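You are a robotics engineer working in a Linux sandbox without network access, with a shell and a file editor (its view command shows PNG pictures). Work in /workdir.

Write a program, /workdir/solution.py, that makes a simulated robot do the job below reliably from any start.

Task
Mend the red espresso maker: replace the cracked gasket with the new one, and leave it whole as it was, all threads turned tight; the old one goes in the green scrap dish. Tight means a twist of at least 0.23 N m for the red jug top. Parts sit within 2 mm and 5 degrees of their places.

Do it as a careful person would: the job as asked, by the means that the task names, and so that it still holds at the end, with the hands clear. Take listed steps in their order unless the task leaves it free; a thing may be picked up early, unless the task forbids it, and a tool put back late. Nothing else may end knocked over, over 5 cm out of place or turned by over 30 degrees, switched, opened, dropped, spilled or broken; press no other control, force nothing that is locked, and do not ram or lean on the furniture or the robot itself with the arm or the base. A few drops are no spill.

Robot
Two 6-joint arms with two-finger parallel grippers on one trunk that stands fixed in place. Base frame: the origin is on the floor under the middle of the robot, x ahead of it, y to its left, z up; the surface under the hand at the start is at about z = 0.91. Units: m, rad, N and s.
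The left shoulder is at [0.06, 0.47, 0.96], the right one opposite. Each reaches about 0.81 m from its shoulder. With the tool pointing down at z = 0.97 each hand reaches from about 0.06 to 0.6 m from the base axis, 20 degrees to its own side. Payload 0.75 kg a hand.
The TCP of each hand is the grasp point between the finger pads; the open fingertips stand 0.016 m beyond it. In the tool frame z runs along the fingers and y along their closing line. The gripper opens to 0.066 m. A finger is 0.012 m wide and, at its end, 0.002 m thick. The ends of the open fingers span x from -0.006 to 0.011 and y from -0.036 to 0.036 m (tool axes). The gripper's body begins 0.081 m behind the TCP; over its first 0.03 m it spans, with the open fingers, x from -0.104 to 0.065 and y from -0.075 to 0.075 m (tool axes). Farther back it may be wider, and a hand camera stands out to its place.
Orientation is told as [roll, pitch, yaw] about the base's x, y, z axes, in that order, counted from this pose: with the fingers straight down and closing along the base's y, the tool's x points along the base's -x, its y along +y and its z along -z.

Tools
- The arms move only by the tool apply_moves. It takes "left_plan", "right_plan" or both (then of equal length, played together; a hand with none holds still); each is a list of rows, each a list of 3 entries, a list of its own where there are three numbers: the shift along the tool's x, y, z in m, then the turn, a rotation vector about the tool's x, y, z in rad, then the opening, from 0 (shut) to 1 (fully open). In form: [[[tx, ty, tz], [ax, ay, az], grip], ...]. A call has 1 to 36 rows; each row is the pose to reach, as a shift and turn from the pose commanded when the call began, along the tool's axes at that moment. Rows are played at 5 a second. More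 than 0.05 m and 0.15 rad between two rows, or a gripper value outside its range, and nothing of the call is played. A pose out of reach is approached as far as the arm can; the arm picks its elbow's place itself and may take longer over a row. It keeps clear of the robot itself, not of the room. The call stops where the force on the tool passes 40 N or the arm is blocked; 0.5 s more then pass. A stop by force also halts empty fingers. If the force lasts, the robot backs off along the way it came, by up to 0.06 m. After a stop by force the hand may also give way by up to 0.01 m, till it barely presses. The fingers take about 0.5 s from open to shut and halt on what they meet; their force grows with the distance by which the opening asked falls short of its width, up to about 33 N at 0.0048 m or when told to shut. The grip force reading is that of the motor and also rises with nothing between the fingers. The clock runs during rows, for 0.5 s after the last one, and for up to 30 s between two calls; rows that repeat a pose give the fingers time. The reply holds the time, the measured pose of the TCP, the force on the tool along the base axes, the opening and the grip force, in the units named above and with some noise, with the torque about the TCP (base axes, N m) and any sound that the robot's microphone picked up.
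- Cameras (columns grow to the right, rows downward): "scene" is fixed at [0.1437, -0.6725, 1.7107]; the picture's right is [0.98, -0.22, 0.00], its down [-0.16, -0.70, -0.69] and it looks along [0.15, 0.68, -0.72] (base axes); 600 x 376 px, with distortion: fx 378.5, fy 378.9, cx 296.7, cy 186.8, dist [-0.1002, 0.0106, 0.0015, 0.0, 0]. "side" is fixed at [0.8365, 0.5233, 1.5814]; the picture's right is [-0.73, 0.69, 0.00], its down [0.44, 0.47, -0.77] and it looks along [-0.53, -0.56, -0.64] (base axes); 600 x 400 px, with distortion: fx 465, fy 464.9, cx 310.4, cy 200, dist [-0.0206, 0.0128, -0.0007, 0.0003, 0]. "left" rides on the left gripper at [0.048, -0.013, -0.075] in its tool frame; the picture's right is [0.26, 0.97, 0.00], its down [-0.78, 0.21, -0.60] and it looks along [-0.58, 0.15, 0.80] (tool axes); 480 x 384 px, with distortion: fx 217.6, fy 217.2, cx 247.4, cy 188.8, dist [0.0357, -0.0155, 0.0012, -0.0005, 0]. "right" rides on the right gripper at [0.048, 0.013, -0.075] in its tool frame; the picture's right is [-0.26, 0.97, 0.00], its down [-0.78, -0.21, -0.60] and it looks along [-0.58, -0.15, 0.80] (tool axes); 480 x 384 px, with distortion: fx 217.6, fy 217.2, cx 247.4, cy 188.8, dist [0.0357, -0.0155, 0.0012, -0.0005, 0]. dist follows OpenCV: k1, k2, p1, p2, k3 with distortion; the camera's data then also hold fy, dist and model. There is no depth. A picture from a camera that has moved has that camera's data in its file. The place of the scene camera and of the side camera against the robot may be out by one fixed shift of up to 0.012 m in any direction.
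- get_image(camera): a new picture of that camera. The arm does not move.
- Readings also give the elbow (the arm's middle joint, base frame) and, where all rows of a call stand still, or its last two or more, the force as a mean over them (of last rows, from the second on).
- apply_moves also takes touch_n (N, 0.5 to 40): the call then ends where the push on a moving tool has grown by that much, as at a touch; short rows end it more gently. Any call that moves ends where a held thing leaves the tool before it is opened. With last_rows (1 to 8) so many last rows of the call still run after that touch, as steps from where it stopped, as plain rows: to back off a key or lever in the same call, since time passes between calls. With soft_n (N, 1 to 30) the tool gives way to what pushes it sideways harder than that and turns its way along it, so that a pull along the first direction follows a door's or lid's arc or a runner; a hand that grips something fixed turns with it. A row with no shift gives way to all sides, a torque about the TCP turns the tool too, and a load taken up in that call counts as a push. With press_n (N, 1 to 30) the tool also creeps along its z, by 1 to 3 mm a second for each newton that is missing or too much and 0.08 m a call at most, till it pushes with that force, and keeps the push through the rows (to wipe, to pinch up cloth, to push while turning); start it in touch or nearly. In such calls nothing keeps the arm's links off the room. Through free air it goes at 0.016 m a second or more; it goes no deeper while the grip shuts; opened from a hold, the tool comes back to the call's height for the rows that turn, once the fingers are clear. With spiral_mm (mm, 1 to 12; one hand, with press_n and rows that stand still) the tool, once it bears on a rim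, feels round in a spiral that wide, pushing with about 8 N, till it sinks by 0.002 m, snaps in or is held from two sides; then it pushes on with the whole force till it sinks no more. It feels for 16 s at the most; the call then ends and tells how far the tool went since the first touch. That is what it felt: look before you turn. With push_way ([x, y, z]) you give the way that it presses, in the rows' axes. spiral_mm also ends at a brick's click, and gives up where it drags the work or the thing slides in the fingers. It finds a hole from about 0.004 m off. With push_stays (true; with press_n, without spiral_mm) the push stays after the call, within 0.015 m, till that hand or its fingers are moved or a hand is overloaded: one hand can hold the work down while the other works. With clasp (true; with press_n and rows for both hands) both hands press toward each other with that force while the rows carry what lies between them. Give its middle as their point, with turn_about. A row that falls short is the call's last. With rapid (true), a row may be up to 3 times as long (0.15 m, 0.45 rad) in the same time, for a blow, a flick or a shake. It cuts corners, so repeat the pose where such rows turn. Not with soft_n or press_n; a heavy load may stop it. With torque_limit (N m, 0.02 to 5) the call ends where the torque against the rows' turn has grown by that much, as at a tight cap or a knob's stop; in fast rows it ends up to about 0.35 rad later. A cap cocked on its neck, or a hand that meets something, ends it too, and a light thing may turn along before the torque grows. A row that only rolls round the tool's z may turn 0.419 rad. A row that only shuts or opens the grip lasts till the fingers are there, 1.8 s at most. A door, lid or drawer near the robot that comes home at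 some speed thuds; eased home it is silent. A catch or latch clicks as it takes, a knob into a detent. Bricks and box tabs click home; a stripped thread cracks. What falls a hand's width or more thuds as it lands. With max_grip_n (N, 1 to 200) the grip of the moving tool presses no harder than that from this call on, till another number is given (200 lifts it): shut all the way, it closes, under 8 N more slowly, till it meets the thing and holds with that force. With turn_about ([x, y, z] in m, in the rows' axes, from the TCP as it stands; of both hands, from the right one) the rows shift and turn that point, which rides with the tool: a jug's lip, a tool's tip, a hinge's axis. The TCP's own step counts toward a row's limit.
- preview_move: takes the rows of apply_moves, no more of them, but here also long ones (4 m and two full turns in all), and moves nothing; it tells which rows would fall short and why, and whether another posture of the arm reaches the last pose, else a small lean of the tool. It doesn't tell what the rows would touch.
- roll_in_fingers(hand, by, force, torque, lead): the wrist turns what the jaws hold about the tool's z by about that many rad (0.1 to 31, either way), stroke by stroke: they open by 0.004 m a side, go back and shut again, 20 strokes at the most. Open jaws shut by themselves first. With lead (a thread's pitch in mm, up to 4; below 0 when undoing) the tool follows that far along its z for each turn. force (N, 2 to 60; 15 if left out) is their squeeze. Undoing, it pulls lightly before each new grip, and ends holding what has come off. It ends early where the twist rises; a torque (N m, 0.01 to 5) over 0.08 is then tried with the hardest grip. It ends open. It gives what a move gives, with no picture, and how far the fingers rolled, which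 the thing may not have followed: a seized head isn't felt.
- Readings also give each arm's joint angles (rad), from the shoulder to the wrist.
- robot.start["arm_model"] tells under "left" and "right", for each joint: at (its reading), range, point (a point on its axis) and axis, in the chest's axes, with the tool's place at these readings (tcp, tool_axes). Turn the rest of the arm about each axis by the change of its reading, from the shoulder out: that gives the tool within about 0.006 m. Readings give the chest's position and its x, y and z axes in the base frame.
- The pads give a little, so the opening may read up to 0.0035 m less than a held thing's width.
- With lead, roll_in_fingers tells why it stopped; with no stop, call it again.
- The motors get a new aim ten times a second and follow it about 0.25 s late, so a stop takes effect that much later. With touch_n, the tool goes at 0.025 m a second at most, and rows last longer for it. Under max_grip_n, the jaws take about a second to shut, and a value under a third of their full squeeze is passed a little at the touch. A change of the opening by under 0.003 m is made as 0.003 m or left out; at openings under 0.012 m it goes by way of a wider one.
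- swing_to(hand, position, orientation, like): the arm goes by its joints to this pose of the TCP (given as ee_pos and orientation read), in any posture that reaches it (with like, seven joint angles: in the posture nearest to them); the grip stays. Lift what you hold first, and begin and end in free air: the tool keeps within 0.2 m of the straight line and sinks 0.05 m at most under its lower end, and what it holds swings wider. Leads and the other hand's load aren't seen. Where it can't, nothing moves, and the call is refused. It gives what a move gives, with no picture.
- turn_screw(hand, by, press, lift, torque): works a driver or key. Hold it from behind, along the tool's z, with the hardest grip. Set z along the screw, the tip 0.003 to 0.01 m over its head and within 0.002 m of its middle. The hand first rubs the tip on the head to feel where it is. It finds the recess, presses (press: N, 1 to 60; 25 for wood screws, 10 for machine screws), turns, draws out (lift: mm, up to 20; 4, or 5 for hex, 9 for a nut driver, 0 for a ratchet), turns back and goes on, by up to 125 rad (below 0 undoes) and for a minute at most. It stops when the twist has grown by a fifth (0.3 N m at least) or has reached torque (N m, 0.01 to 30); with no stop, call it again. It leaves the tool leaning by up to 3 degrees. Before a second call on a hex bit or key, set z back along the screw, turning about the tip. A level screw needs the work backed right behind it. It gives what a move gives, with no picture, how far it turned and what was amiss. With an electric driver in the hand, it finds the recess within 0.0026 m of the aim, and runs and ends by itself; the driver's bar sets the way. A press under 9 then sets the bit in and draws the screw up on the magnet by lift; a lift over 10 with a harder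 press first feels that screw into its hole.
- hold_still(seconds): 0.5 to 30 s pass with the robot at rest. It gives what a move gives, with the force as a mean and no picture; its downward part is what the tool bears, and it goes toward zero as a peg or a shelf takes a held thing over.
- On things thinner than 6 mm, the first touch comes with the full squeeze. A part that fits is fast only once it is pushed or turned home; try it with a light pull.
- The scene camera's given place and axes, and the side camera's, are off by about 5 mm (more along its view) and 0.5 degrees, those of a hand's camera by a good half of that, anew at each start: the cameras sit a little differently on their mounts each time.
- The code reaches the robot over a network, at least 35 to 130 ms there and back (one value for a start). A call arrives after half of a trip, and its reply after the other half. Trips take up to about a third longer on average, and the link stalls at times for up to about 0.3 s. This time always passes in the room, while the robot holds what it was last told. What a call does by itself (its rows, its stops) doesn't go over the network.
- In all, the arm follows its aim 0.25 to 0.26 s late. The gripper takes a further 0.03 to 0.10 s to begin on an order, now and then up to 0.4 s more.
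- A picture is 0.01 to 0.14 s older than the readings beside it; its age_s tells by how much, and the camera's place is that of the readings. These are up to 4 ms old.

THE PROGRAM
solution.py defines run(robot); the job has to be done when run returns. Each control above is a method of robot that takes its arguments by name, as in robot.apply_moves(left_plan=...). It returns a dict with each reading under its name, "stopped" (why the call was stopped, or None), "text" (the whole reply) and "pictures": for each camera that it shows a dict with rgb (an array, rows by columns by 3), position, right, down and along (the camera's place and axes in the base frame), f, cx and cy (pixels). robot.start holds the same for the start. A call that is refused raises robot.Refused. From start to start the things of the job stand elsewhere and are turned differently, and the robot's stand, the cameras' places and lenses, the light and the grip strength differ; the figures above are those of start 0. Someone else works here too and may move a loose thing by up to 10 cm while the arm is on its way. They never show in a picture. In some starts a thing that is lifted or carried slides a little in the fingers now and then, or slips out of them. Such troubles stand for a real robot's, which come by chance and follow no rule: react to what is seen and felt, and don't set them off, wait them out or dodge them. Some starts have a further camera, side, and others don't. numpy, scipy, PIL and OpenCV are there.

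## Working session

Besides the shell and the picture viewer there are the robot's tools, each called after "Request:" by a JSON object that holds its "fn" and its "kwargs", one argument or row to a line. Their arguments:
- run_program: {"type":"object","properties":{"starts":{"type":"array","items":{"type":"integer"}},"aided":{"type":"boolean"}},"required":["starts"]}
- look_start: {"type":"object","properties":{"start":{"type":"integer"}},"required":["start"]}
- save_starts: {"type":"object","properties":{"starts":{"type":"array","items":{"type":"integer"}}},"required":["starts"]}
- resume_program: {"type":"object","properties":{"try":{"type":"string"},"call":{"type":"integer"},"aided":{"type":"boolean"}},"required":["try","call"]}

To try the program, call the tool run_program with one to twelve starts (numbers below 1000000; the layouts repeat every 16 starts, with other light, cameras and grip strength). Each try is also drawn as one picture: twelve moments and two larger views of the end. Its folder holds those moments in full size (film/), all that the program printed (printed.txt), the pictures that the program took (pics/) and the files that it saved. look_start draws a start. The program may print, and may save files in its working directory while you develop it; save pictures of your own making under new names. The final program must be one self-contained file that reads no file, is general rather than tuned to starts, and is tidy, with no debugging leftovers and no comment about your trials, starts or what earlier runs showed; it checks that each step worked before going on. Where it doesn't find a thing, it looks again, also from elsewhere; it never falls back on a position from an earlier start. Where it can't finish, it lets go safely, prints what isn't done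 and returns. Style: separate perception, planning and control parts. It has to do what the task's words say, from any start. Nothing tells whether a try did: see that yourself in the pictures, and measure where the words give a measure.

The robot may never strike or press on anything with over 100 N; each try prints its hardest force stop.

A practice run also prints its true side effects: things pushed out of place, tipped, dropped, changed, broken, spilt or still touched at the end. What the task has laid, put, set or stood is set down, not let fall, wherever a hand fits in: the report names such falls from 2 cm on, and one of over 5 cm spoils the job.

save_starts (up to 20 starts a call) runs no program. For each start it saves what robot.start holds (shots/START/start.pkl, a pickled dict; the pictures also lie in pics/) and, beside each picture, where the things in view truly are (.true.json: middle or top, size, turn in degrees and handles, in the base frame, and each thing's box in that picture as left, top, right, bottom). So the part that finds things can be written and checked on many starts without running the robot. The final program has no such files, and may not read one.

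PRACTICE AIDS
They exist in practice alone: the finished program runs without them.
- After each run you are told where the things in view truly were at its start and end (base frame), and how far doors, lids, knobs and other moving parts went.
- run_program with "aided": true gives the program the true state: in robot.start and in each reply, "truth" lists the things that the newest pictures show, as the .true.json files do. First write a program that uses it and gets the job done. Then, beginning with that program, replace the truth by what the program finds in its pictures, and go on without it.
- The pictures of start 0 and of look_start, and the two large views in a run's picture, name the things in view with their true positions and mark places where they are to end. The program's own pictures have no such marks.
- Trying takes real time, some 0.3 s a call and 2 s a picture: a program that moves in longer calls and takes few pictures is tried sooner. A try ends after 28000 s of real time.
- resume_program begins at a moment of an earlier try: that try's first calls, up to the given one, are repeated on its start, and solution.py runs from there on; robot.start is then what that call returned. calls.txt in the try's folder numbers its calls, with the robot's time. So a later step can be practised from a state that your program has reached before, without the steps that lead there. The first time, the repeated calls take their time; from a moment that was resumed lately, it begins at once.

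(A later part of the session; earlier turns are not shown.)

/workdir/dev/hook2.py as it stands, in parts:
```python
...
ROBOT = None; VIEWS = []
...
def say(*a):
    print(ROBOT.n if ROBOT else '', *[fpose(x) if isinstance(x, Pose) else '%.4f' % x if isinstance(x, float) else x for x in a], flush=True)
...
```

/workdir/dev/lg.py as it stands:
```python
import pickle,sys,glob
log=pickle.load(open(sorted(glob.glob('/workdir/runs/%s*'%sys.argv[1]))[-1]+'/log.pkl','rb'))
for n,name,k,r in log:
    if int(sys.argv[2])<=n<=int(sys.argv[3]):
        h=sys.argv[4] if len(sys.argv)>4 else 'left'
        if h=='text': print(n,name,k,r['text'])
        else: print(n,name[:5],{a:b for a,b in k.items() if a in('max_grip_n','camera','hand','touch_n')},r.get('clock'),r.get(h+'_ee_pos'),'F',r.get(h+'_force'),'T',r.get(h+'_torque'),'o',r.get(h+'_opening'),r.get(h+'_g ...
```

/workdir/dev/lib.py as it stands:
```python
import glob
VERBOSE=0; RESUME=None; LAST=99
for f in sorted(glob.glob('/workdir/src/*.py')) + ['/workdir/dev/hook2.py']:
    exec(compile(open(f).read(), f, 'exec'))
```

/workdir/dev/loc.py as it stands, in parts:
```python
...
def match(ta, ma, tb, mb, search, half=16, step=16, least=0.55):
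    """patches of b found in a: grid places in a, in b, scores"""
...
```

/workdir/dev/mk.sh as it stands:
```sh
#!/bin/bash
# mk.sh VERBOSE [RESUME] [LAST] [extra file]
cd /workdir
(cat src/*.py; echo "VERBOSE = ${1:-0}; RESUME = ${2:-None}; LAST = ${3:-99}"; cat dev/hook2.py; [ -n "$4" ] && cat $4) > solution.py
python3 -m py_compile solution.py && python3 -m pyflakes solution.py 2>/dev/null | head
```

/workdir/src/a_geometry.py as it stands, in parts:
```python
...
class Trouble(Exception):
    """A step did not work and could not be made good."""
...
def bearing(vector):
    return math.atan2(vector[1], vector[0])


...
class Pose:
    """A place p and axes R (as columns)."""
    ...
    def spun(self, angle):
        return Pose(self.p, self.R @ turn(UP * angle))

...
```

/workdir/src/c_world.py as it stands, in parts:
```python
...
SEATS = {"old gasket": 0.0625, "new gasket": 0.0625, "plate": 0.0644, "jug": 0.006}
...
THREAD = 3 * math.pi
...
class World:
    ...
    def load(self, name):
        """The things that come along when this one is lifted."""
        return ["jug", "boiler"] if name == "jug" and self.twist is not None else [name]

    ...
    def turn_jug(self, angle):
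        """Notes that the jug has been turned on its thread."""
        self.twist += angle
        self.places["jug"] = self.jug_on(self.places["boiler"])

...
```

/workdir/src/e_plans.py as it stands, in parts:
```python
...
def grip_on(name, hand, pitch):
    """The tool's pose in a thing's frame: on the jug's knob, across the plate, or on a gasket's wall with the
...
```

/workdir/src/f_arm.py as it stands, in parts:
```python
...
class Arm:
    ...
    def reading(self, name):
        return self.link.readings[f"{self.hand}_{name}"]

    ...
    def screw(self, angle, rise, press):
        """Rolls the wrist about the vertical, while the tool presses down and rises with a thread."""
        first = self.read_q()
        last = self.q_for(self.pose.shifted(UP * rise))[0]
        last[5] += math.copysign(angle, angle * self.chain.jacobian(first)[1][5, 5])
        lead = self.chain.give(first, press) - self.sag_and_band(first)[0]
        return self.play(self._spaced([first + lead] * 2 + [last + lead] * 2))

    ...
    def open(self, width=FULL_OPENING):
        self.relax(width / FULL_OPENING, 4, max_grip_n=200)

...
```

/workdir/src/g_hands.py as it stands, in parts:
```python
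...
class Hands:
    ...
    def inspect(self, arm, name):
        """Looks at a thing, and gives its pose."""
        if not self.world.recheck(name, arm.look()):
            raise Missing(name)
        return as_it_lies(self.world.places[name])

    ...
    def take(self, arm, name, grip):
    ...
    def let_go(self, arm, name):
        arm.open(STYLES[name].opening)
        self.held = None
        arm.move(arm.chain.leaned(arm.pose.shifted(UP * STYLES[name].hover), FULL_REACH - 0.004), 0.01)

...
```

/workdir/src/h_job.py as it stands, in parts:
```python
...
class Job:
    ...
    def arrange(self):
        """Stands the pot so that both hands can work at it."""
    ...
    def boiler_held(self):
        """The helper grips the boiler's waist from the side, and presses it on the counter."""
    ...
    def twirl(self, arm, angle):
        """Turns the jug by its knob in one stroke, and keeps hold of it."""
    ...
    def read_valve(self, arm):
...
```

Request:
{"fn": "resume_program", "kwargs": {
  "try": "037_start0",
  "call": 287,
  "aided": true
}}

```text
start 0: the program ran to its end; ended at 760 s after 228 calls; force stops 0; side effects: none; picture: runs/039_start0/film.png
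truly, at the start (base frame, m): two-cup boiler middle [0.379, 0.115, 0.939], turned -136.0 degrees; new gasket middle [0.442, -0.023, 0.932], turned -96.0 degrees; red jug top middle [0.387, 0.123, 1.013], turned -136.0 degrees; scrap top [0.485, 0.299, 0.914], turned 148.0 degrees; green scrap dish middle [0.485, 0.299, 0.919], turned 148.0 degrees; spares box middle [0.442, -0.023, 0.92], turned -96.0 degrees; kitchen scale tare button middle [0.664, 0.185, 0.929], slid to -0.0 (shut 0.0, open 0.002)
truly, at the end (base frame, m): two-cup boiler middle [0.366, 0.118, 0.939], turned -164.0 degrees; two-cup funnel middle [0.366, 0.117, 0.944], turned -164.0 degrees; new gasket middle [0.366, 0.117, 0.971], turned -74.0 degrees; filter plate middle [0.366, 0.117, 0.974], turned -162.0 degrees; red jug top middle [0.377, 0.117, 1.012], turned 179.0 degrees; cracked gasket middle [0.483, 0.299, 0.916], turned -119.0 degrees; scrap top [0.485, 0.299, 0.914], turned 148.0 degrees; spares box middle [0.442, -0.023, 0.92], turned -96.0 degrees; green scrap dish middle [0.485, 0.299, 0.919], turned 148.0 degrees; kitchen scale tare button middle [0.664, 0.185, 0.929], slid to -0.0 (shut 0.0, open 0.002); top cutlery unit drawer middle [0.54, -0.148, 0.78], slid to 0.0 (shut 0.0, open 0.475); pantry cupboard drawer middle [0.54, 0.285, 0.781], slid to 0.0 (shut 0.0, open 0.475); saucer middle [0.7, 0.05, 0.918], turned -90.0 degrees; saucer middle [0.68, -0.09, 0.918], turned -90.0 degrees; kitchen scale middle [0.75, 0.24, 0.919], turned -90.0 degrees
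truly, parts that move: kitchen scale tare button slides from 0 (shut) to 2 (open) mm: -0 at the start, -0 to -0 on the way, -0 at the end; pantry cupboard drawer slides from 0 (shut) to 475 (open) mm: 0 at the start, 0 to 0 on the way, 0 at the end; top cutlery unit drawer slides from 0 (shut) to 475 (open) mm: 0 at the start, 0 to 0 on the way, 0 at the end; second cutlery unit drawer slides from 0 (shut) to 475 (open) mm: 0 at the start, 0 to 0 on the way, 0 at the end
h0.0 t0.0 y16) T [0.365, 0.118, 0.939] y-163.0 t0 [0.91, 0.968]
468    settle True 4 [-0.3 -0.1  0.1] mm [0.3 0.1 0. ] deg
469    shut 0.0632
469 holder 0.0632
471 SETBACK the fingers did not close on the boiler's waist
474    recheck jug True (367.4 123.9 h-0.6 t0.0 y-2) T [0.376, 0.118, 1.012] y179.0 t0 [0.959, 1.066]
474 valve (367.4 123.9 h0.0 t0.0 y15) -16.9967
474 setup left (367.4 123.9 h0.0 t0.0 y15) 42.0000
476    align True (366.9 124.6 h0.0 t0.0 y15) T [0.365, 0.118, 0.939] y-164.0 t0 [0.91, 0.968]
478    settle True 1 [-1.6 -0.5 -0.8] mm [-0.2 -0.2 -0.2] deg
479    align True (367.0 124.4 h0.0 t0.0 y15) T [0.365, 0.118, 0.939] y-164.0 t0 [0.91, 0.968]
482    settle True 2 [-1.1 -0.2 -0.2] mm [ 0.   0.2 -0. ] deg
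483    align True (366.9 124.5 h0.0 t0.0 y15) T [0.365, 0.118, 0.939] y-164.0 t0 [0.91, 0.968]
485    settle True 1 [ 0.2  0.  -0.8] mm [ 0.2  0.3 -0.2] deg
486    align True (366.9 124.5 h0.0 t0.0 y15) T [0.365, 0.118, 0.939] y-164.0 t0 [0.91, 0.968]
489    settle True 2 [-0.3  0.4  0.1] mm [-0.1 -0.1 -0.2] deg
490    shut 0.0632
490 holder 0.0632
492 SETBACK the fingers did not close on the boiler's waist
495    recheck jug True (367.8 123.9 h-0.6 t0.0 y-2) T [0.377, 0.118, 1.012] y179.0 t0 [0.959, 1.066]
495 valve (367.8 123.9 h0.0 t0.0 y16) -17.3031
495 setup left (367.8 123.9 h0.0 t0.0 y16) 42.0000
497    align True (367.3 124.5 h0.0 t0.0 y16) T [0.365, 0.118, 0.939] y-164.0 t0 [0.91, 0.968]
499    settle True 1 [-1.   0.8  0.6] mm [-0.2 -0.5 -0.4] deg
500    align True (367.4 124.5 h0.0 t0.0 y16) T [0.365, 0.118, 0.939] y-164.0 t0 [0.91, 0.968]
503    settle True 2 [-1.3 -0.1  0.7] mm [ 0.1  0.1 -0.1] deg
504    align True (367.3 124.6 h0.0 t0.0 y16) T [0.365, 0.118, 0.939] y-164.0 t0 [0.91, 0.968]
506    settle True 1 [-0.3 -0.5 -0.2] mm [-0.3  0.  -0.3] deg
507    align True (367.3 124.6 h0.0 t0.0 y16) T [0.365, 0.118, 0.939] y-164.0 t0 [0.91, 0.968]
512    settle True 4 [-0.3  0.1  0.3] mm [-0.3  0.3 -0.3] deg
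513    shut 0.0631
513 holder 0.0631
515 SETBACK the fingers did not close on the boiler's waist
515 == TROUBLE the fingers did not close on the boiler's waist
  File "solution.py", line 2312, in tighten
    with self.boiler_held():
         ~~~~~~~~~~~~~~~~^^
    return next(self.gen)
  File "solution.py", line 2169, in boiler_held
    raise Setback("the fingers did not close on the boiler's waist")
```

```bash
cd /workdir; cut -c1-150 runs/039*/printed.txt | grep -v 'settle True\|align\|shut' | head -40
```

```text
287 == STEP 7 screw the jug tight pics 0 0s clock 413.6000
289    recheck jug True (377.6 125.6 h7.2 t0.0 y-140) T [0.372, 0.108, 1.019] y68.0 t0 [0.966, 1.073]
292    recheck jug True (377.6 125.6 h7.2 t0.0 y-138) T [0.372, 0.108, 1.019] y68.0 t0 [0.966, 1.073]
297 twirl -4.5324 0.0717 -0.0030
303    recheck jug True (377.7 126.0 h4.2 t0.0 y-9) T [0.387, 0.117, 1.016] y170.0 t0 [0.963, 1.07]
303 SETBACK the jug has moved
305    recheck jug True (377.7 125.9 h4.1 t0.0 y-9) T [0.387, 0.117, 1.016] y170.0 t0 [0.963, 1.07]
308    recheck jug True (377.7 125.9 h4.3 t0.0 y-9) T [0.387, 0.117, 1.016] y170.0 t0 [0.963, 1.07]
312 twirl -4.5324 0.0723 -0.0029
317    recheck jug True (379.8 127.4 h-0.4 t0.0 y91) T [0.376, 0.133, 1.013] y-89.0 t0 [0.96, 1.067]
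317 valve (379.8 127.4 h0.0 t0.0 y23) 67.3955
317 setup left (379.8 127.4 h0.0 t0.0 y16) 48.0000
317 carry jug left True (379.8 127.4 h0.7 t0.0 y83)
319    recheck jug True (378.9 128.3 h0.5 t0.0 y89) T [0.376, 0.133, 1.013] y-89.0 t0 [0.96, 1.067]
322    recheck jug True (379.0 128.2 h0.9 t0.0 y91) T [0.376, 0.133, 1.013] y-89.0 t0 [0.96, 1.067]
327    held jug (377.9 129.7 h6.6 t0.9 y84) guess (378.5 128.6 h6.3 t0.9 y84) T [0.378, 0.133, 1.019] y-97.0 t1 [0.965, 1.074]
331    held jug (378.5 127.5 h0.9 t0.1 y83) guess (378.6 127.5 h0.9 t0.1 y83) T [0.377, 0.132, 1.013] y-97.0 t0 [0.96, 1.067]
331 jug height 0.0001
335    recheck jug True (378.3 127.7 h0.4 t0.0 y83) T [0.377, 0.132, 1.013] y-97.0 t0 [0.96, 1.067]
353 holder 0.0622
357    recheck jug True (376.8 125.3 h1.3 t0.0 y83) T [0.377, 0.13, 1.013] y-96.0 t0 [0.96, 1.067]
360    recheck jug True (376.7 125.2 h1.7 t0.0 y83) T [0.376, 0.13, 1.013] y-96.0 t0 [0.96, 1.067]
367 crank 0.0900 0.0223 0.0622
368 crank 0.1800 0.1130 0.0622
369 crank 0.2700 0.1196 0.0622
370 crank 0.3600 0.0430 0.0622
371 crank 0.4500 0.2520 0.0622
372 crank 0.4800 0.0774 0.0622
373 crank 0.5700 0.0876 0.0622
374 crank 0.6600 0.0838 0.0622
375 crank 0.7500 0.0527 0.0622
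376 crank 0.8400 0.0819 0.0622
377 crank 0.9300 0.1087 0.0622
378 crank 1.0200 0.1761 0.0622
379 crank 1.1100 0.1510 0.0622
380 crank 1.2000 0.1571 0.0622
381 crank 1.2900 0.1164 0.0622
382 crank 1.3800 0.0716 0.0622
383 crank 1.4700 0.0634 0.0622
385 SETBACK the left arm does not reach
```

```bash
cd /workdir; cut -c1-150 runs/039*/printed.txt | grep -v 'settle True' | sed -n '40,110p'; python3 dev/lg.py 039 78 100 left | cut -c1-220;
```

```text
376 crank 0.8400 0.0819 0.0622
377 crank 0.9300 0.1087 0.0622
378 crank 1.0200 0.1761 0.0622
379 crank 1.1100 0.1510 0.0622
380 crank 1.2000 0.1571 0.0622
381 crank 1.2900 0.1164 0.0622
382 crank 1.3800 0.0716 0.0622
383 crank 1.4700 0.0634 0.0622
385 SETBACK the left arm does not reach
389    recheck jug True (367.8 124.5 h-0.9 t0.0 y-15) T [0.376, 0.116, 1.012] y166.0 t0 [0.959, 1.066]
389 valve (367.8 124.5 h0.0 t0.0 y3) -17.8881
389 setup left (367.8 124.5 h0.0 t0.0 y16) 48.0000
389 carry jug left True (367.8 124.5 h0.0 t0.0 y-2)
393    recheck jug True (367.3 125.5 h-0.3 t0.0 y-13) T [0.376, 0.116, 1.012] y166.0 t0 [0.959, 1.066]
396    recheck jug True (367.5 125.4 h0.4 t0.0 y-15) T [0.376, 0.116, 1.012] y166.0 t0 [0.959, 1.066]
401    shut 0.0151
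403    held jug (366.4 125.9 h6.9 t0.7 y-2) guess (367.1 125.5 h7.2 t0.7 y-2) T [0.377, 0.118, 1.019] y179.0 t1 [0.965, 1.073]
407    held jug (367.7 125.6 h-0.0 t0.2 y-2) guess (367.8 125.5 h-0.0 t0.2 y-2) T [0.377, 0.119, 1.012] y179.0 t0 [0.959, 1.066]
407 jug height -0.0000
411    recheck jug True (367.4 125.8 h-0.3 t0.0 y-2) T [0.377, 0.119, 1.012] y179.0 t0 [0.959, 1.066]
413    align True (367.5 125.8 h0.0 t0.0 y16) T [0.365, 0.119, 0.939] y-164.0 t0 [0.91, 0.968]
416    align True (367.6 125.7 h0.0 t0.0 y16) T [0.365, 0.119, 0.939] y-164.0 t0 [0.91, 0.968]
420    align True (367.4 125.8 h0.0 t0.0 y16) T [0.365, 0.119, 0.939] y-164.0 t0 [0.91, 0.968]
423    align True (367.4 125.9 h0.0 t0.0 y16) T [0.365, 0.119, 0.939] y-164.0 t0 [0.91, 0.968]
429    shut 0.0626
429 holder 0.0626
434    recheck jug True (366.9 124.3 h1.2 t0.0 y0) T [0.377, 0.118, 1.012] y180.0 t0 [0.959, 1.066]
438    recheck jug True (366.2 124.7 h0.8 t0.0 y0) T [0.377, 0.118, 1.012] y180.0 t0 [0.959, 1.066]
445 tight 0.0000 -17.5672
445 SETBACK the jug does not get tight
449    recheck jug True (367.4 123.8 h-0.4 t0.0 y-2) T [0.376, 0.118, 1.012] y180.0 t0 [0.959, 1.066]
449 valve (367.4 123.8 h0.0 t0.0 y16) -17.3496
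449 setup left (367.4 123.8 h0.0 t0.0 y16) 42.0000
451    align True (366.9 124.4 h0.0 t0.0 y16) T [0.365, 0.118, 0.939] y-163.0 t0 [0.91, 0.968]
455    align True (366.8 124.5 h0.0 t0.0 y16) T [0.365, 0.118, 0.939] y-163.0 t0 [0.91, 0.968]
458    align True (367.0 124.3 h0.0 t0.0 y16) T [0.365, 0.118, 0.939] y-163.0 t0 [0.91, 0.968]
463    align True (366.9 124.4 h0.0 t0.0 y16) T [0.365, 0.118, 0.939] y-163.0 t0 [0.91, 0.968]
469    shut 0.0632
469 holder 0.0632
471 SETBACK the fingers did not close on the boiler's waist
474    recheck jug True (367.4 123.9 h-0.6 t0.0 y-2) T [0.376, 0.118, 1.012] y179.0 t0 [0.959, 1.066]
474 valve (367.4 123.9 h0.0 t0.0 y15) -16.9967
474 setup left (367.4 123.9 h0.0 t0.0 y15) 42.0000
476    align True (366.9 124.6 h0.0 t0.0 y15) T [0.365, 0.118, 0.939] y-164.0 t0 [0.91, 0.968]
479    align True (367.0 124.4 h0.0 t0.0 y15) T [0.365, 0.118, 0.939] y-164.0 t0 [0.91, 0.968]
483    align True (366.9 124.5 h0.0 t0.0 y15) T [0.365, 0.118, 0.939] y-164.0 t0 [0.91, 0.968]
486    align True (366.9 124.5 h0.0 t0.0 y15) T [0.365, 0.118, 0.939] y-164.0 t0 [0.91, 0.968]
490    shut 0.0632
490 holder 0.0632
492 SETBACK the fingers did not close on the boiler's waist
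495    recheck jug True (367.8 123.9 h-0.6 t0.0 y-2) T [0.377, 0.118, 1.012] y179.0 t0 [0.959, 1.066]
495 valve (367.8 123.9 h0.0 t0.0 y16) -17.3031
495 setup left (367.8 123.9 h0.0 t0.0 y16) 42.0000
497    align True (367.3 124.5 h0.0 t0.0 y16) T [0.365, 0.118, 0.939] y-164.0 t0 [0.91, 0.968]
500    align True (367.4 124.5 h0.0 t0.0 y16) T [0.365, 0.118, 0.939] y-164.0 t0 [0.91, 0.968]
504    align True (367.3 124.6 h0.0 t0.0 y16) T [0.365, 0.118, 0.939] y-164.0 t0 [0.91, 0.968]
507    align True (367.3 124.6 h0.0 t0.0 y16) T [0.365, 0.118, 0.939] y-164.0 t0 [0.91, 0.968]
513    shut 0.0631
513 holder 0.0631
515 SETBACK the fingers did not close on the boiler's waist
515 == TROUBLE the fingers did not close on the boiler's waist
  File "solution.py", line 2312, in tighten
    with self.boiler_held():
         ~~~~~~~~~~~~~~~~^^
    return next(self.gen)
  File "solution.py", line 2169, in boiler_held
    raise Setback("the fingers did not close on the boiler's waist")
```

```bash
cd /workdir; python3 dev/lg.py 039 365 386 left | cut -c1-220; python3 dev/lg.py 039 365 386 right | cut -c1-220 | awk 'NR%4==1'; python3 dev/vw.py 039 345 440 0.8 5
```

```text
365 apply {} 524.5 [0.3901, 0.1476, 1.0444] F [1.8, -0.7, 0.1] T [0.09, 0.06, -0.04] o 0.066 0.0 q [0.728, 0.374, 0.0, 1.112, 0.106, 1.67, -1.47]
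366 apply {} 526.1 [0.3898, 0.1464, 1.0451] F [-1.8, 0.3, -2.5] T [-0.02, -0.05, 0.07] o 0.066 0.1 q [0.73, 0.374, 0.0, 1.11, 0.108, 1.669, -1.614]
367 apply {} 527.7 [0.3918, 0.1456, 1.0447] F [-4.8, 3.0, -0.5] T [0.07, 0.05, 0.03] o 0.066 0.1 q [0.728, 0.384, 0.0, 1.096, 0.108, 1.674, -1.714]
368 apply {} 529.3 [0.3946, 0.1433, 1.0436] F [-7.5, 7.0, -3.7] T [-0.09, -0.07, 0.08] o 0.066 0.1 q [0.728, 0.396, 0.0, 1.079, 0.108, 1.677, -1.796]
369 apply {} 530.9 [0.3966, 0.1416, 1.0444] F [-8.3, 7.1, -4.9] T [-0.14, -0.09, 0.04] o 0.066 0.0 q [0.728, 0.412, 0.0, 1.052, 0.108, 1.693, -1.885]
370 apply {} 532.5 [0.3982, 0.14, 1.0453] F [-2.2, 1.8, 2.0] T [0.1, 0.14, -0.02] o 0.066 0.0 q [0.728, 0.417, 0.0, 1.04, 0.108, 1.693, -1.981]
371 apply {} 534.1 [0.3995, 0.1381, 1.044] F [-5.0, 5.5, -1.9] T [0.02, 0.07, 0.25] o 0.066 0.1 q [0.728, 0.431, 0.0, 1.025, 0.108, 1.702, -2.051]
372 apply {} 535.8 [0.4003, 0.1371, 1.044] F [-6.5, 6.1, -4.5] T [-0.09, -0.07, 0.1] o 0.066 0.0 q [0.731, 0.435, 0.0, 1.018, 0.106, 1.702, -2.096]
373 apply {} 537.4 [0.4012, 0.1345, 1.0439] F [-4.2, 4.1, -2.1] T [-0.02, -0.04, 0.12] o 0.066 0.0 q [0.731, 0.449, 0.0, 0.995, 0.108, 1.714, -2.183]
374 apply {} 539.0 [0.4023, 0.1321, 1.0441] F [-6.6, 6.4, -4.6] T [-0.12, -0.15, 0.13] o 0.066 0.1 q [0.735, 0.457, 0.0, 0.981, 0.106, 1.716, -2.271]
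375 apply {} 540.6 [0.4035, 0.1289, 1.044] F [-0.6, 0.9, 1.3] T [0.11, 0.14, 0.03] o 0.066 0.1 q [0.737, 0.475, 0.0, 0.951, 0.11, 1.731, -2.361]
376 apply {} 542.2 [0.4042, 0.1265, 1.044] F [-7.8, 7.3, -5.0] T [-0.11, -0.08, 0.12] o 0.066 0.1 q [0.742, 0.485, 0.0, 0.937, 0.105, 1.737, -2.445]
377 apply {} 543.8 [0.404, 0.1239, 1.0441] F [-5.7, 5.1, -5.6] T [-0.09, -0.06, 0.14] o 0.066 0.1 q [0.744, 0.489, 0.0, 0.929, 0.11, 1.735, -2.529]
378 apply {} 545.5 [0.4042, 0.1217, 1.0441] F [-6.0, 4.0, -5.3] T [-0.01, -0.08, 0.15] o 0.066 0.1 q [0.749, 0.497, 0.0, 0.915, 0.106, 1.74, -2.609]
379 apply {} 547.2 [0.4029, 0.1185, 1.044] F [-5.6, 6.5, -4.1] T [-0.06, -0.05, 0.16] o 0.066 0.2 q [0.754, 0.501, 0.0, 0.908, 0.11, 1.74, -2.697]
380 apply {} 548.8 [0.4034, 0.1157, 1.0439] F [-6.3, 6.3, -5.6] T [-0.09, -0.1, 0.13] o 0.066 0.0 q [0.757, 0.515, 0.0, 0.887, 0.108, 1.751, -2.782]
381 apply {} 550.4 [0.4018, 0.113, 1.0443] F [-7.0, 5.5, -5.6] T [-0.05, -0.15, 0.15] o 0.066 0.0 q [0.764, 0.524, 0.0, 0.871, 0.108, 1.761, -2.871]
382 apply {} 552.0 [0.4013, 0.1102, 1.0501] F [-8.3, 8.2, -5.1] T [-0.15, -0.06, 0.03] o 0.066 0.1 q [0.768, 0.524, 0.0, 0.85, 0.108, 1.768, -2.96]
383 apply {} 553.6 [0.4018, 0.1078, 1.0458] F [3.1, -2.5, 3.2] T [0.1, 0.11, 0.04] o 0.066 0.0 q [0.771, 0.538, 0.0, 0.84, 0.108, 1.772, -3.046]
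384 apply {'max_grip_n': 200} 555.0 [0.4017, 0.1077, 1.0456] F [3.7, -3.1, 3.2] T [0.07, 0.07, 0.02] o 0.066 0.1 q [0.771, 0.538, 0.0, 0.841, 0.108, 1.77, -3.046]
385 apply {} 559.0 [0.4014, 0.1076, 1.0453] F [3.4, -1.7, 2.0] T [0.08, 0.05, 0.03] o 0.066 0.0 q [0.773, 0.538, 0.0, 0.843, 0.108, 1.77, -3.046]
386 swing {'hand': 'right'} 562.5 [0.4012, 0.1073, 1.0452] F [1.4, -1.2, 1.5] T [0.01, 0.05, 0.03] o 0.066 0.1 q [0.773, 0.538, 0.0, 0.843, 0.108, 1.77, -3.046]
365 apply {} 524.5 [0.3592, 0.1144, 0.9551] F [3.1, 5.0, 10.0] T [0.11, -0.15, -0.04] o 0.0622 33.0 q [1.197, 0.595, 0.0, 1.489, 1.248, -0.351, -1.07]
369 apply {} 530.9 [0.3591, 0.1141, 0.9551] F [2.1, 2.7, 9.9] T [0.12, -0.15, -0.05] o 0.0622 33.1 q [1.197, 0.593, 0.0, 1.489, 1.248, -0.349, -1.07]
373 apply {} 537.4 [0.3588, 0.1136, 0.9552] F [1.9, 1.6, 9.3] T [0.16, -0.02, 0.08] o 0.0622 33.0 q [1.197, 0.593, 0.0, 1.491, 1.257, -0.351, -1.079]
377 apply {} 543.8 [0.3584, 0.1135, 0.9551] F [1.7, 2.0, 8.8] T [0.15, -0.09, -0.02] o 0.0622 33.5 q [1.199, 0.592, 0.0, 1.491, 1.258, -0.351, -1.08]
381 apply {} 550.4 [0.3579, 0.1136, 0.9551] F [1.2, 1.6, 9.3] T [0.1, -0.09, -0.01] o 0.0622 32.5 q [1.199, 0.592, 0.0, 1.491, 1.258, -0.351, -1.08]
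385 apply {} 559.0 [0.2795, 0.0241, 0.9847] F [2.8, 6.4, -2.5] T [-0.08, 0.08, 0.16] o 0.066 0.0 q [1.309, 0.237, 0.0, 1.983, 1.087, -0.494, -0.827]
```

View /workdir/pics/m.png

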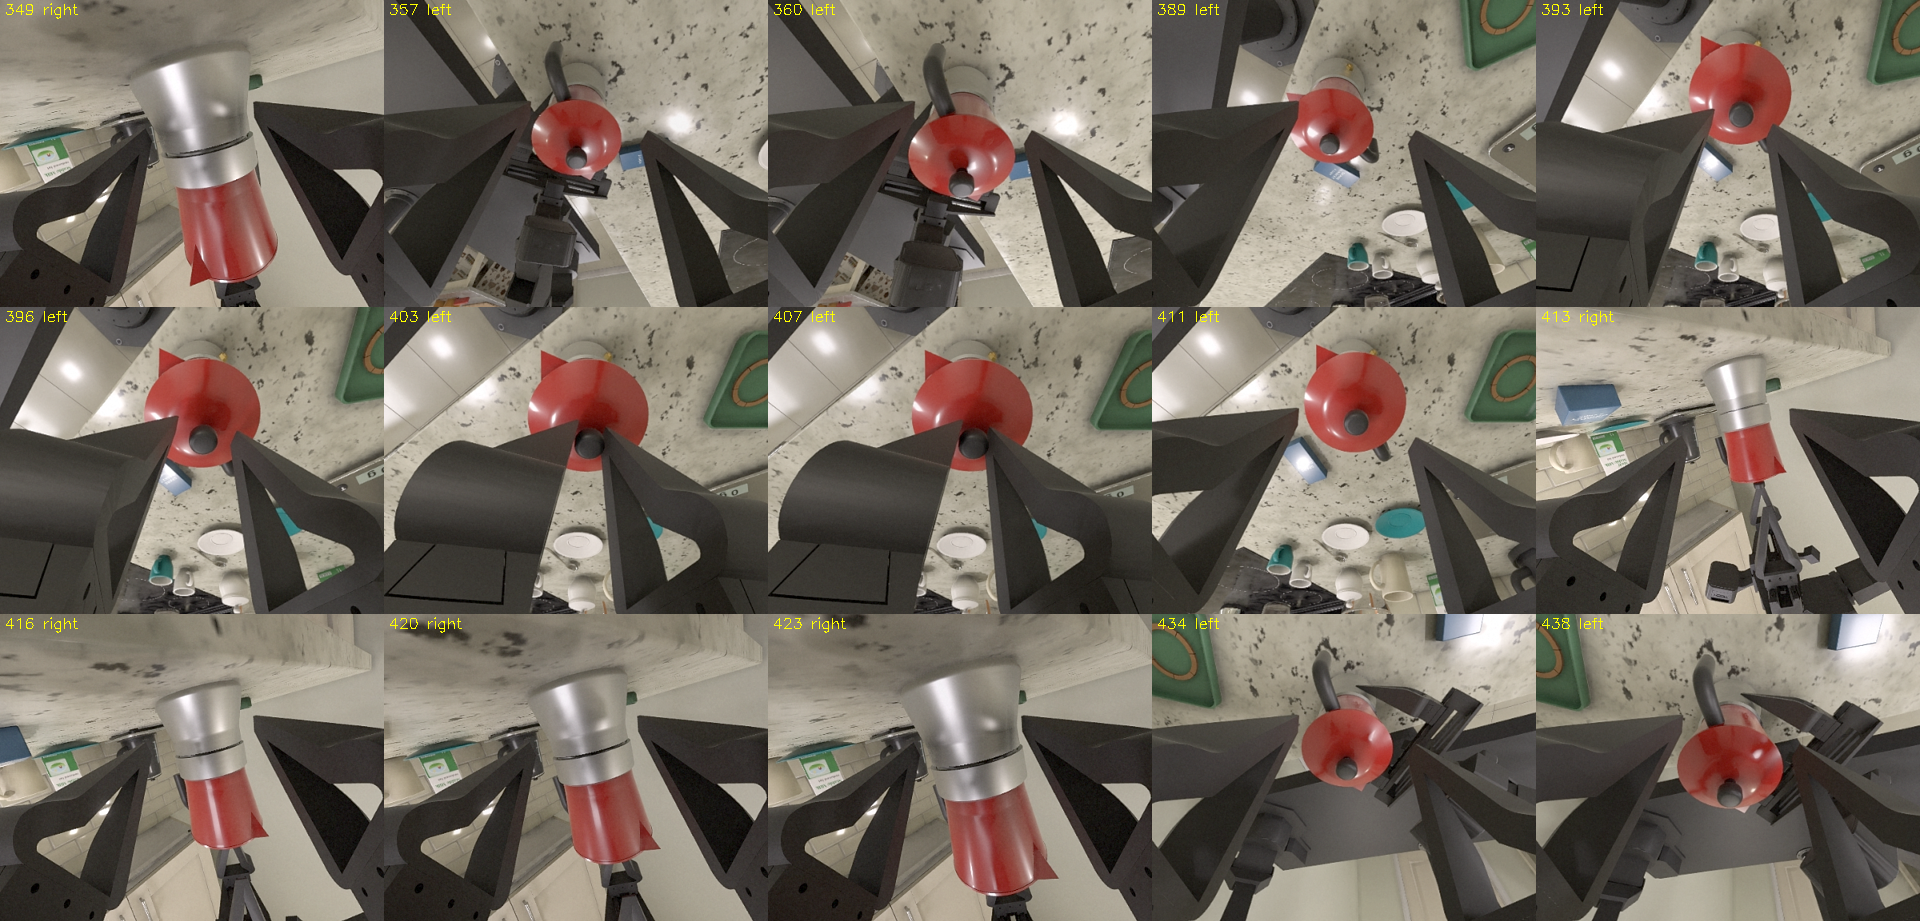

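```bash
cd /workdir; python3 - <<'E'
import pickle,glob,re,collections
c=collections.Counter()
for f in sorted(glob.glob('runs/0[23]*/log.pkl')):
    for n,name,k,r in pickle.load(open(f,'rb')):
        for key in r: c[key]+=1
        for line in r.get('text','').splitlines():
            if not re.match(r'(left|right)_|clock|chest|truth',line): c['T:'+re.sub(r'[-\d.]+','#',line)[:110]]+=1
for k,v in c.most_common(): print(v,k)
E
python3 dev/lg.py 039 372 372 text | cut -c1-300 | head -40
```

```text
372 apply_moves {} clock: 535.8
left_ee_pos: [0.4003, 0.1371, 1.044]
left_orientation: [0.044, -0.098, -2.841]
left_force: [-6.5, 6.1, -4.5]
left_mean force: [-6.52, 5.57, -4.89]
left_torque: [-0.09, -0.07, 0.1]
left_opening: 0.066
left_grasp_force: 0.0
left_joint angles: [0.731, 0.435, 0.0, 1.018, 0.106, 1.702, -2.096]
left_elbow: [0.1939, 0.35, 1.2068]
right_ee_pos: [0.3588, 0.1136, 0.9552]
right_orientation: [0.061, -1.194, 0.775]
right_force: [1.5, 2.0, 8.7]
right_mean force: [2.22, 3.26, 9.07]
right_torque: [0.1, -0.05, 0.07]
right_opening: 0.0622
right_grasp_force: 33.1
right_joint angles: [1.197, 0.593, 0.0, 1.491, 1.255, -0.351, -1.077]
right_elbow: [0.139, -0.268, 1.176]
left joints allow a turn about the tool's z of: [0.873, -5.061]
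chest position: [-0.0001, -0.0001, 0.96]
chest axes: [[1.0, 0.0, 0.0001], [0.0, 1.0, 0.0], [-0.0001, 0.0, 1.0]]Traceback (most recent call last):
  File "<stdin>", line 4, in <module>
ValueError: too many values to unpack (expected 4)
```

```bash
cd /workdir; python3 - <<'E'
import pickle,glob,re,collections
c=collections.Counter()
for f in sorted(glob.glob('runs/03[0-9]*/log.pkl')):
    for e in pickle.load(open(f,'rb')):
        if len(e)!=4: continue
        n,name,k,r=e
        for key in r:
            if not re.match(r'(left|right)_|clock|chest|truth',key): c[key]+=1
        for line in r.get('text','').splitlines():
            if not re.match(r'(left|right)_|clock|chest|truth',line): c['T:'+re.sub(r'[-\d.]+','#',line)[:110]]+=1
for k,v in c.most_common(): print(v,k)
print()
for e in pickle.load(open(glob.glob('runs/039*/log.pkl')[0],'rb')):
    n,name,k,r=e
    if 355<=n<=390 and r.get('truth'): print(n,name,[(t['name'][:9],t['centre'],t['yaw'],t['tilt']) for t in r['truth'] if t['name'][:3] in('two','red','new','fil')])
E
grep -il 'strip\|crack' runs/0*/printed.txt | head; ls runs/039*; 
```

```text
1340 stopped
1340 text
807 left joints allow a turn about the tool's z of
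807 T:left joints allow a turn about the tool's z of: [#, #]
238 taken
238 T:taken
143 right joints allow a turn about the tool's z of
143 T:right joints allow a turn about the tool's z of: [#, #]
3 T:stopped in row # (left hand): the held thing left the tool; the commanded pose is now the measured one
1 stopped in row 19 (left hand)
1 stopped in row 11 (left hand)
1 stopped in row 6 (left hand)

355 swing_to [('two-cup b', [0.375, 0.119, 0.939], -164.0, 0), ('two-cup f', [0.376, 0.118, 0.944], -163.0, 0), ('new gaske', [0.376, 0.118, 0.971], -73.0, 0), ('filter pl', [0.376, 0.118, 0.974], -162.0, 0), ('red jug t', [0.377, 0.13, 1.013], -96.0, 0)]
356 swing_to [('two-cup b', [0.375, 0.119, 0.939], -164.0, 0), ('two-cup f', [0.376, 0.118, 0.944], -163.0, 0), ('new gaske', [0.376, 0.118, 0.971], -73.0, 0), ('filter pl', [0.376, 0.118, 0.974], -162.0, 0), ('red jug t', [0.377, 0.13, 1.013], -96.0, 0)]
357 get_image [('two-cup b', [0.375, 0.119, 0.939], -164.0, 0), ('two-cup f', [0.376, 0.118, 0.944], -163.0, 0), ('new gaske', [0.376, 0.118, 0.971], -73.0, 0), ('filter pl', [0.376, 0.118, 0.974], -162.0, 0), ('red jug t', [0.377, 0.13, 1.013], -96.0, 0)]
358 apply_moves [('two-cup b', [0.375, 0.119, 0.939], -164.0, 0), ('two-cup f', [0.376, 0.118, 0.944], -163.0, 0), ('new gaske', [0.376, 0.118, 0.971], -73.0, 0), ('filter pl', [0.376, 0.118, 0.974], -162.0, 0), ('red jug t', [0.376, 0.13, 1.013], -96.0, 0)]
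359 apply_moves [('two-cup b', [0.375, 0.119, 0.939], -163.0, 0), ('two-cup f', [0.376, 0.118, 0.944], -163.0, 0), ('new gaske', [0.376, 0.118, 0.971], -73.0, 0), ('filter pl', [0.376, 0.118, 0.974], -162.0, 0), ('red jug t', [0.376, 0.13, 1.013], -96.0, 0)]
360 get_image [('two-cup b', [0.375, 0.119, 0.939], -163.0, 0), ('two-cup f', [0.376, 0.118, 0.944], -163.0, 0), ('new gaske', [0.376, 0.118, 0.971], -73.0, 0), ('filter pl', [0.376, 0.118, 0.974], -162.0, 0), ('red jug t', [0.376, 0.13, 1.013], -96.0, 0)]
361 apply_moves [('two-cup b', [0.375, 0.119, 0.939], -163.0, 0), ('two-cup f', [0.376, 0.118, 0.944], -163.0, 0), ('new gaske', [0.376, 0.118, 0.971], -73.0, 0), ('filter pl', [0.376, 0.118, 0.974], -162.0, 0), ('red jug t', [0.376, 0.13, 1.013], -96.0, 0)]
362 apply_moves [('two-cup b', [0.375, 0.118, 0.939], -163.0, 0), ('two-cup f', [0.376, 0.117, 0.944], -163.0, 0), ('new gaske', [0.376, 0.117, 0.971], -73.0, 0), ('filter pl', [0.376, 0.118, 0.974], -162.0, 0), ('red jug t', [0.376, 0.13, 1.013], -96.0, 0)]
363 apply_moves [('two-cup b', [0.375, 0.118, 0.939], -163.0, 0), ('two-cup f', [0.375, 0.117, 0.944], -163.0, 0), ('new gaske', [0.375, 0.117, 0.971], -73.0, 0), ('filter pl', [0.376, 0.117, 0.974], -162.0, 0), ('red jug t', [0.376, 0.129, 1.013], -96.0, 0)]
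364 apply_moves [('two-cup b', [0.375, 0.118, 0.939], -163.0, 0), ('two-cup f', [0.375, 0.117, 0.944], -163.0, 0), ('new gaske', [0.375, 0.117, 0.971], -73.0, 0), ('filter pl', [0.376, 0.117, 0.974], -162.0, 0), ('red jug t', [0.376, 0.129, 1.013], -96.0, 0)]
365 apply_moves [('two-cup b', [0.375, 0.118, 0.939], -163.0, 0), ('two-cup f', [0.375, 0.117, 0.944], -163.0, 0), ('new gaske', [0.375, 0.117, 0.971], -73.0, 0), ('filter pl', [0.376, 0.117, 0.974], -162.0, 0), ('red jug t', [0.376, 0.129, 1.013], -96.0, 0)]
366 apply_moves [('two-cup b', [0.375, 0.118, 0.939], -163.0, 0), ('two-cup f', [0.375, 0.117, 0.944], -163.0, 0), ('new gaske', [0.375, 0.117, 0.971], -73.0, 0), ('filter pl', [0.376, 0.117, 0.974], -162.0, 0), ('red jug t', [0.376, 0.129, 1.013], -97.0, 0)]
367 apply_moves [('two-cup b', [0.375, 0.118, 0.939], -163.0, 0), ('two-cup f', [0.375, 0.117, 0.944], -163.0, 0), ('new gaske', [0.375, 0.117, 0.971], -73.0, 0), ('filter pl', [0.376, 0.117, 0.974], -162.0, 0), ('red jug t', [0.377, 0.129, 1.013], -102.0, 0)]
368 apply_moves [('two-cup b', [0.375, 0.118, 0.939], -163.0, 0), ('two-cup f', [0.375, 0.117, 0.944], -163.0, 0), ('new gaske', [0.375, 0.117, 0.971], -73.0, 0), ('filter pl', [0.376, 0.117, 0.974], -162.0, 0), ('red jug t', [0.378, 0.129, 1.013], -108.0, 0)]
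369 apply_moves [('two-cup b', [0.375, 0.118, 0.939], -163.0, 0), ('two-cup f', [0.375, 0.117, 0.944], -163.0, 0), ('new gaske', [0.375, 0.117, 0.971], -73.0, 0), ('filter pl', [0.376, 0.117, 0.974], -162.0, 0), ('red jug t', [0.379, 0.128, 1.013], -112.0, 0)]
370 apply_moves [('two-cup b', [0.375, 0.118, 0.939], -163.0, 0), ('two-cup f', [0.375, 0.117, 0.944], -163.0, 0), ('new gaske', [0.375, 0.117, 0.971], -73.0, 0), ('filter pl', [0.376, 0.117, 0.974], -162.0, 0), ('red jug t', [0.38, 0.128, 1.013], -118.0, 0)]
371 apply_moves [('two-cup b', [0.375, 0.118, 0.939], -163.0, 0), ('two-cup f', [0.375, 0.117, 0.944], -163.0, 0), ('new gaske', [0.375, 0.117, 0.971], -73.0, 0), ('filter pl', [0.376, 0.117, 0.974], -162.0, 0), ('red jug t', [0.381, 0.127, 1.013], -121.0, 0)]
372 apply_moves [('two-cup b', [0.374, 0.118, 0.939], -164.0, 0), ('two-cup f', [0.375, 0.117, 0.944], -164.0, 0), ('new gaske', [0.375, 0.117, 0.971], -74.0, 0), ('filter pl', [0.375, 0.117, 0.974], -162.0, 0), ('red jug t', [0.381, 0.127, 1.013], -124.0, 0)]
373 apply_moves [('two-cup b', [0.374, 0.118, 0.939], -164.0, 0), ('two-cup f', [0.375, 0.117, 0.944], -164.0, 0), ('new gaske', [0.375, 0.117, 0.971], -74.0, 0), ('filter pl', [0.375, 0.117, 0.974], -162.0, 0), ('red jug t', [0.382, 0.126, 1.013], -129.0, 0)]
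374 apply_moves [('two-cup b', [0.374, 0.117, 0.939], -164.0, 0), ('two-cup f', [0.375, 0.117, 0.944], -164.0, 0), ('new gaske', [0.375, 0.117, 0.971], -74.0, 0), ('filter pl', [0.375, 0.117, 0.974], -162.0, 0), ('red jug t', [0.382, 0.125, 1.013], -134.0, 0)]
375 apply_moves [('two-cup b', [0.374, 0.117, 0.939], -164.0, 0), ('two-cup f', [0.375, 0.117, 0.944], -164.0, 0), ('new gaske', [0.375, 0.117, 0.971], -74.0, 0), ('filter pl', [0.375, 0.117, 0.974], -162.0, 0), ('red jug t', [0.383, 0.125, 1.013], -140.0, 0)]
376 apply_moves [('two-cup b', [0.374, 0.117, 0.939], -164.0, 0), ('two-cup f', [0.375, 0.117, 0.944], -164.0, 0), ('new gaske', [0.375, 0.117, 0.971], -74.0, 0), ('filter pl', [0.375, 0.117, 0.974], -162.0, 0), ('red jug t', [0.383, 0.124, 1.013], -145.0, 0)]
377 apply_moves [('two-cup b', [0.374, 0.117, 0.939], -164.0, 0), ('two-cup f', [0.374, 0.117, 0.945], -164.0, 0), ('new gaske', [0.374, 0.117, 0.971], -74.0, 0), ('filter pl', [0.375, 0.117, 0.974], -162.0, 0), ('red jug t', [0.384, 0.123, 1.013], -150.0, 0)]
378 apply_moves [('two-cup b', [0.374, 0.118, 0.939], -164.0, 0), ('two-cup f', [0.374, 0.117, 0.945], -164.0, 0), ('new gaske', [0.374, 0.117, 0.971], -74.0, 0), ('filter pl', [0.375, 0.117, 0.974], -162.0, 0), ('red jug t', [0.384, 0.122, 1.013], -155.0, 0)]
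379 apply_moves [('two-cup b', [0.374, 0.118, 0.939], -163.0, 0), ('two-cup f', [0.374, 0.117, 0.945], -163.0, 0), ('new gaske', [0.374, 0.117, 0.971], -73.0, 0), ('filter pl', [0.375, 0.117, 0.974], -162.0, 0), ('red jug t', [0.384, 0.121, 1.013], -161.0, 0)]
380 apply_moves [('two-cup b', [0.374, 0.118, 0.939], -164.0, 0), ('two-cup f', [0.374, 0.117, 0.945], -164.0, 0), ('new gaske', [0.374, 0.117, 0.971], -74.0, 0), ('filter pl', [0.374, 0.117, 0.974], -162.0, 0), ('red jug t', [0.385, 0.12, 1.013], -165.0, 0)]
381 apply_moves [('two-cup b', [0.373, 0.118, 0.939], -164.0, 0), ('two-cup f', [0.374, 0.117, 0.945], -164.0, 0), ('new gaske', [0.374, 0.117, 0.971], -74.0, 0), ('filter pl', [0.374, 0.117, 0.974], -162.0, 0), ('red jug t', [0.385, 0.119, 1.013], -171.0, 0)]
382 apply_moves [('two-cup b', [0.373, 0.118, 0.939], -164.0, 0), ('two-cup f', [0.374, 0.117, 0.944], -164.0, 0), ('new gaske', [0.374, 0.117, 0.971], -74.0, 0), ('filter pl', [0.374, 0.117, 0.974], -162.0, 0), ('red jug t', [0.385, 0.118, 1.012], -175.0, 0)]
383 apply_moves [('two-cup b', [0.373, 0.118, 0.939], -164.0, 0), ('two-cup f', [0.374, 0.117, 0.944], -164.0, 0), ('new gaske', [0.374, 0.117, 0.971], -74.0, 0), ('filter pl', [0.374, 0.117, 0.974], -162.0, 0), ('red jug t', [0.385, 0.117, 1.012], 179.0, 0)]
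384 apply_moves [('two-cup b', [0.373, 0.118, 0.939], -164.0, 0), ('two-cup f', [0.374, 0.117, 0.944], -164.0, 0), ('new gaske', [0.374, 0.117, 0.971], -74.0, 0), ('filter pl', [0.374, 0.117, 0.974], -162.0, 0), ('red jug t', [0.385, 0.117, 1.012], 179.0, 0)]
385 apply_moves [('two-cup b', [0.373, 0.117, 0.939], -164.0, 0), ('two-cup f', [0.374, 0.117, 0.944], -164.0, 0), ('new gaske', [0.374, 0.117, 0.971], -74.0, 0), ('filter pl', [0.374, 0.117, 0.974], -162.0, 0), ('red jug t', [0.385, 0.117, 1.012], 179.0, 0)]
386 swing_to [('two-cup b', [0.373, 0.117, 0.939], -164.0, 0), ('two-cup f', [0.374, 0.116, 0.944], -164.0, 0), ('new gaske', [0.374, 0.116, 0.971], -74.0, 0), ('filter pl', [0.374, 0.117, 0.974], -162.0, 0), ('red jug t', [0.385, 0.117, 1.012], 179.0, 0)]
387 swing_to [('two-cup b', [0.365, 0.119, 0.94], -177.0, 1), ('two-cup f', [0.365, 0.118, 0.945], -177.0, 1), ('new gaske', [0.365, 0.118, 0.971], -87.0, 1), ('filter pl', [0.365, 0.118, 0.974], -175.0, 1), ('red jug t', [0.375, 0.116, 1.013], 166.0, 1)]
388 swing_to [('two-cup b', [0.365, 0.119, 0.939], -177.0, 0), ('two-cup f', [0.365, 0.118, 0.944], -177.0, 0), ('new gaske', [0.365, 0.118, 0.971], -87.0, 0), ('filter pl', [0.366, 0.118, 0.974], -175.0, 0), ('red jug t', [0.376, 0.116, 1.012], 166.0, 0)]
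389 get_image [('two-cup b', [0.365, 0.119, 0.939], -177.0, 0), ('two-cup f', [0.365, 0.118, 0.944], -177.0, 0), ('new gaske', [0.365, 0.118, 0.971], -87.0, 0), ('filter pl', [0.366, 0.118, 0.974], -175.0, 0), ('red jug t', [0.376, 0.116, 1.012], 166.0, 0)]
390 swing_to [('two-cup b', [0.365, 0.119, 0.939], -177.0, 0), ('two-cup f', [0.365, 0.118, 0.944], -177.0, 0), ('new gaske', [0.365, 0.118, 0.971], -87.0, 0), ('filter pl', [0.366, 0.118, 0.974], -175.0, 0), ('red jug t', [0.376, 0.116, 1.012], 166.0, 0)]
runs/011_start0/printed.txt
runs/012_start0/printed.txt
runs/015_start0/printed.txt
runs/016_start0/printed.txt
runs/018_start0/printed.txt
runs/019_start0/printed.txt
runs/020_start0/printed.txt
runs/021_start0/printed.txt
runs/022_start0/printed.txt
runs/023_start0/printed.txt
calls.txt
film
film.png
log.pkl
pics
printed.txt
solution.py
state7.pkl
stateX.pkl
views.pkl
```

View /workdir/runs/039_start0/film.png

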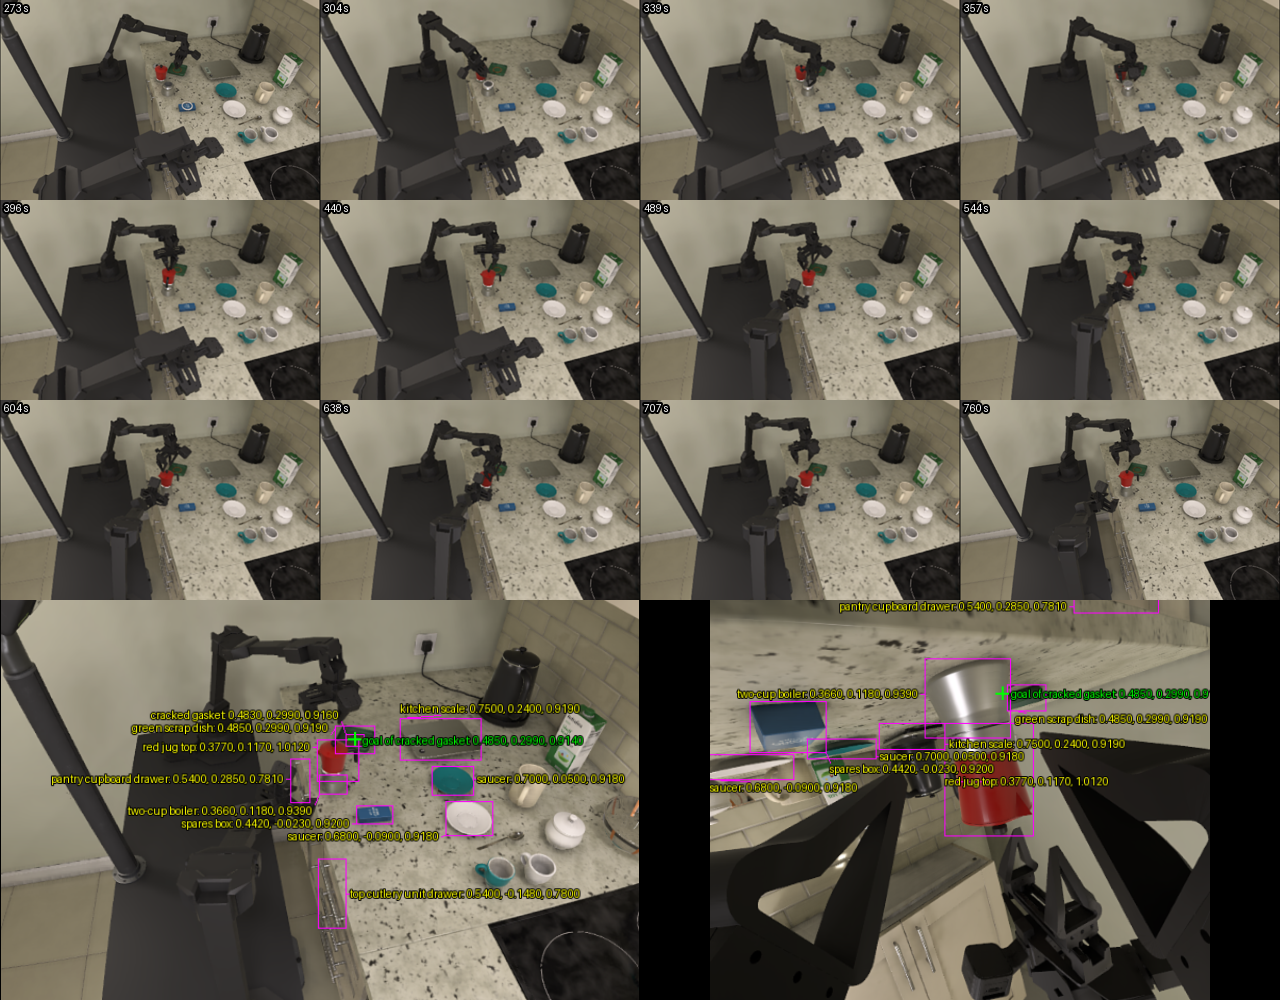

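```bash
cd /workdir; cat > dev/x4.py <<'E'
def rel():
    T = {t['name']: t for t in ROBOT.truth}; j, b = T.get('red jug top'), T.get('two-cup boiler')
    return j and b and ((j['yaw'] - b['yaw'] + 180) % 360 - 180, b['yaw'], j['centre'][2], j['foot_top_z'], j['tilt'])
def tighten(self):
    world, hands = self.world, self.hands; arm = self.arms['left']
    self.twirl(arm, -4.5); hands.let_go(arm, 'jug'); say(rel()); hands.inspect(arm, 'jug')
    self.read_valve(arm); self.arrange()
    with self.boiler_held():
        for rep in range(2):
            jug = world.places['jug']
            spin = bearing(jug.p - arm.chain.shoulder) + 2.5 - jug.yaw
            hands.take(arm, "jug", Pose([0, 0, 0]).spun(spin) @ grip_on("jug", arm.hand, 0)); high = 0
            for step in ([3.0] + [0.25] * 8 if rep == 0 else [0.25] * 20):
                arm.screw(-step, -SEATS['jug'] * step / THREAD, 12); world.turn_jug(-step)
                say('%.0f' % math.degrees(world.twist), arm.wrist_torque, arm.reading('torque')[2], rel())
                high = high + 1 if arm.wrist_torque > 0.22 else 0
                if high > 3: break
            hands.let_go(arm, 'jug'); hands.inspect(arm, 'jug')
            if high > 3: break
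    raise Trouble('end')
Job.tighten = tighten
E
dev/mk.sh 0 '("037",7)' 99 dev/x4.py
```

```text
(no output)
```

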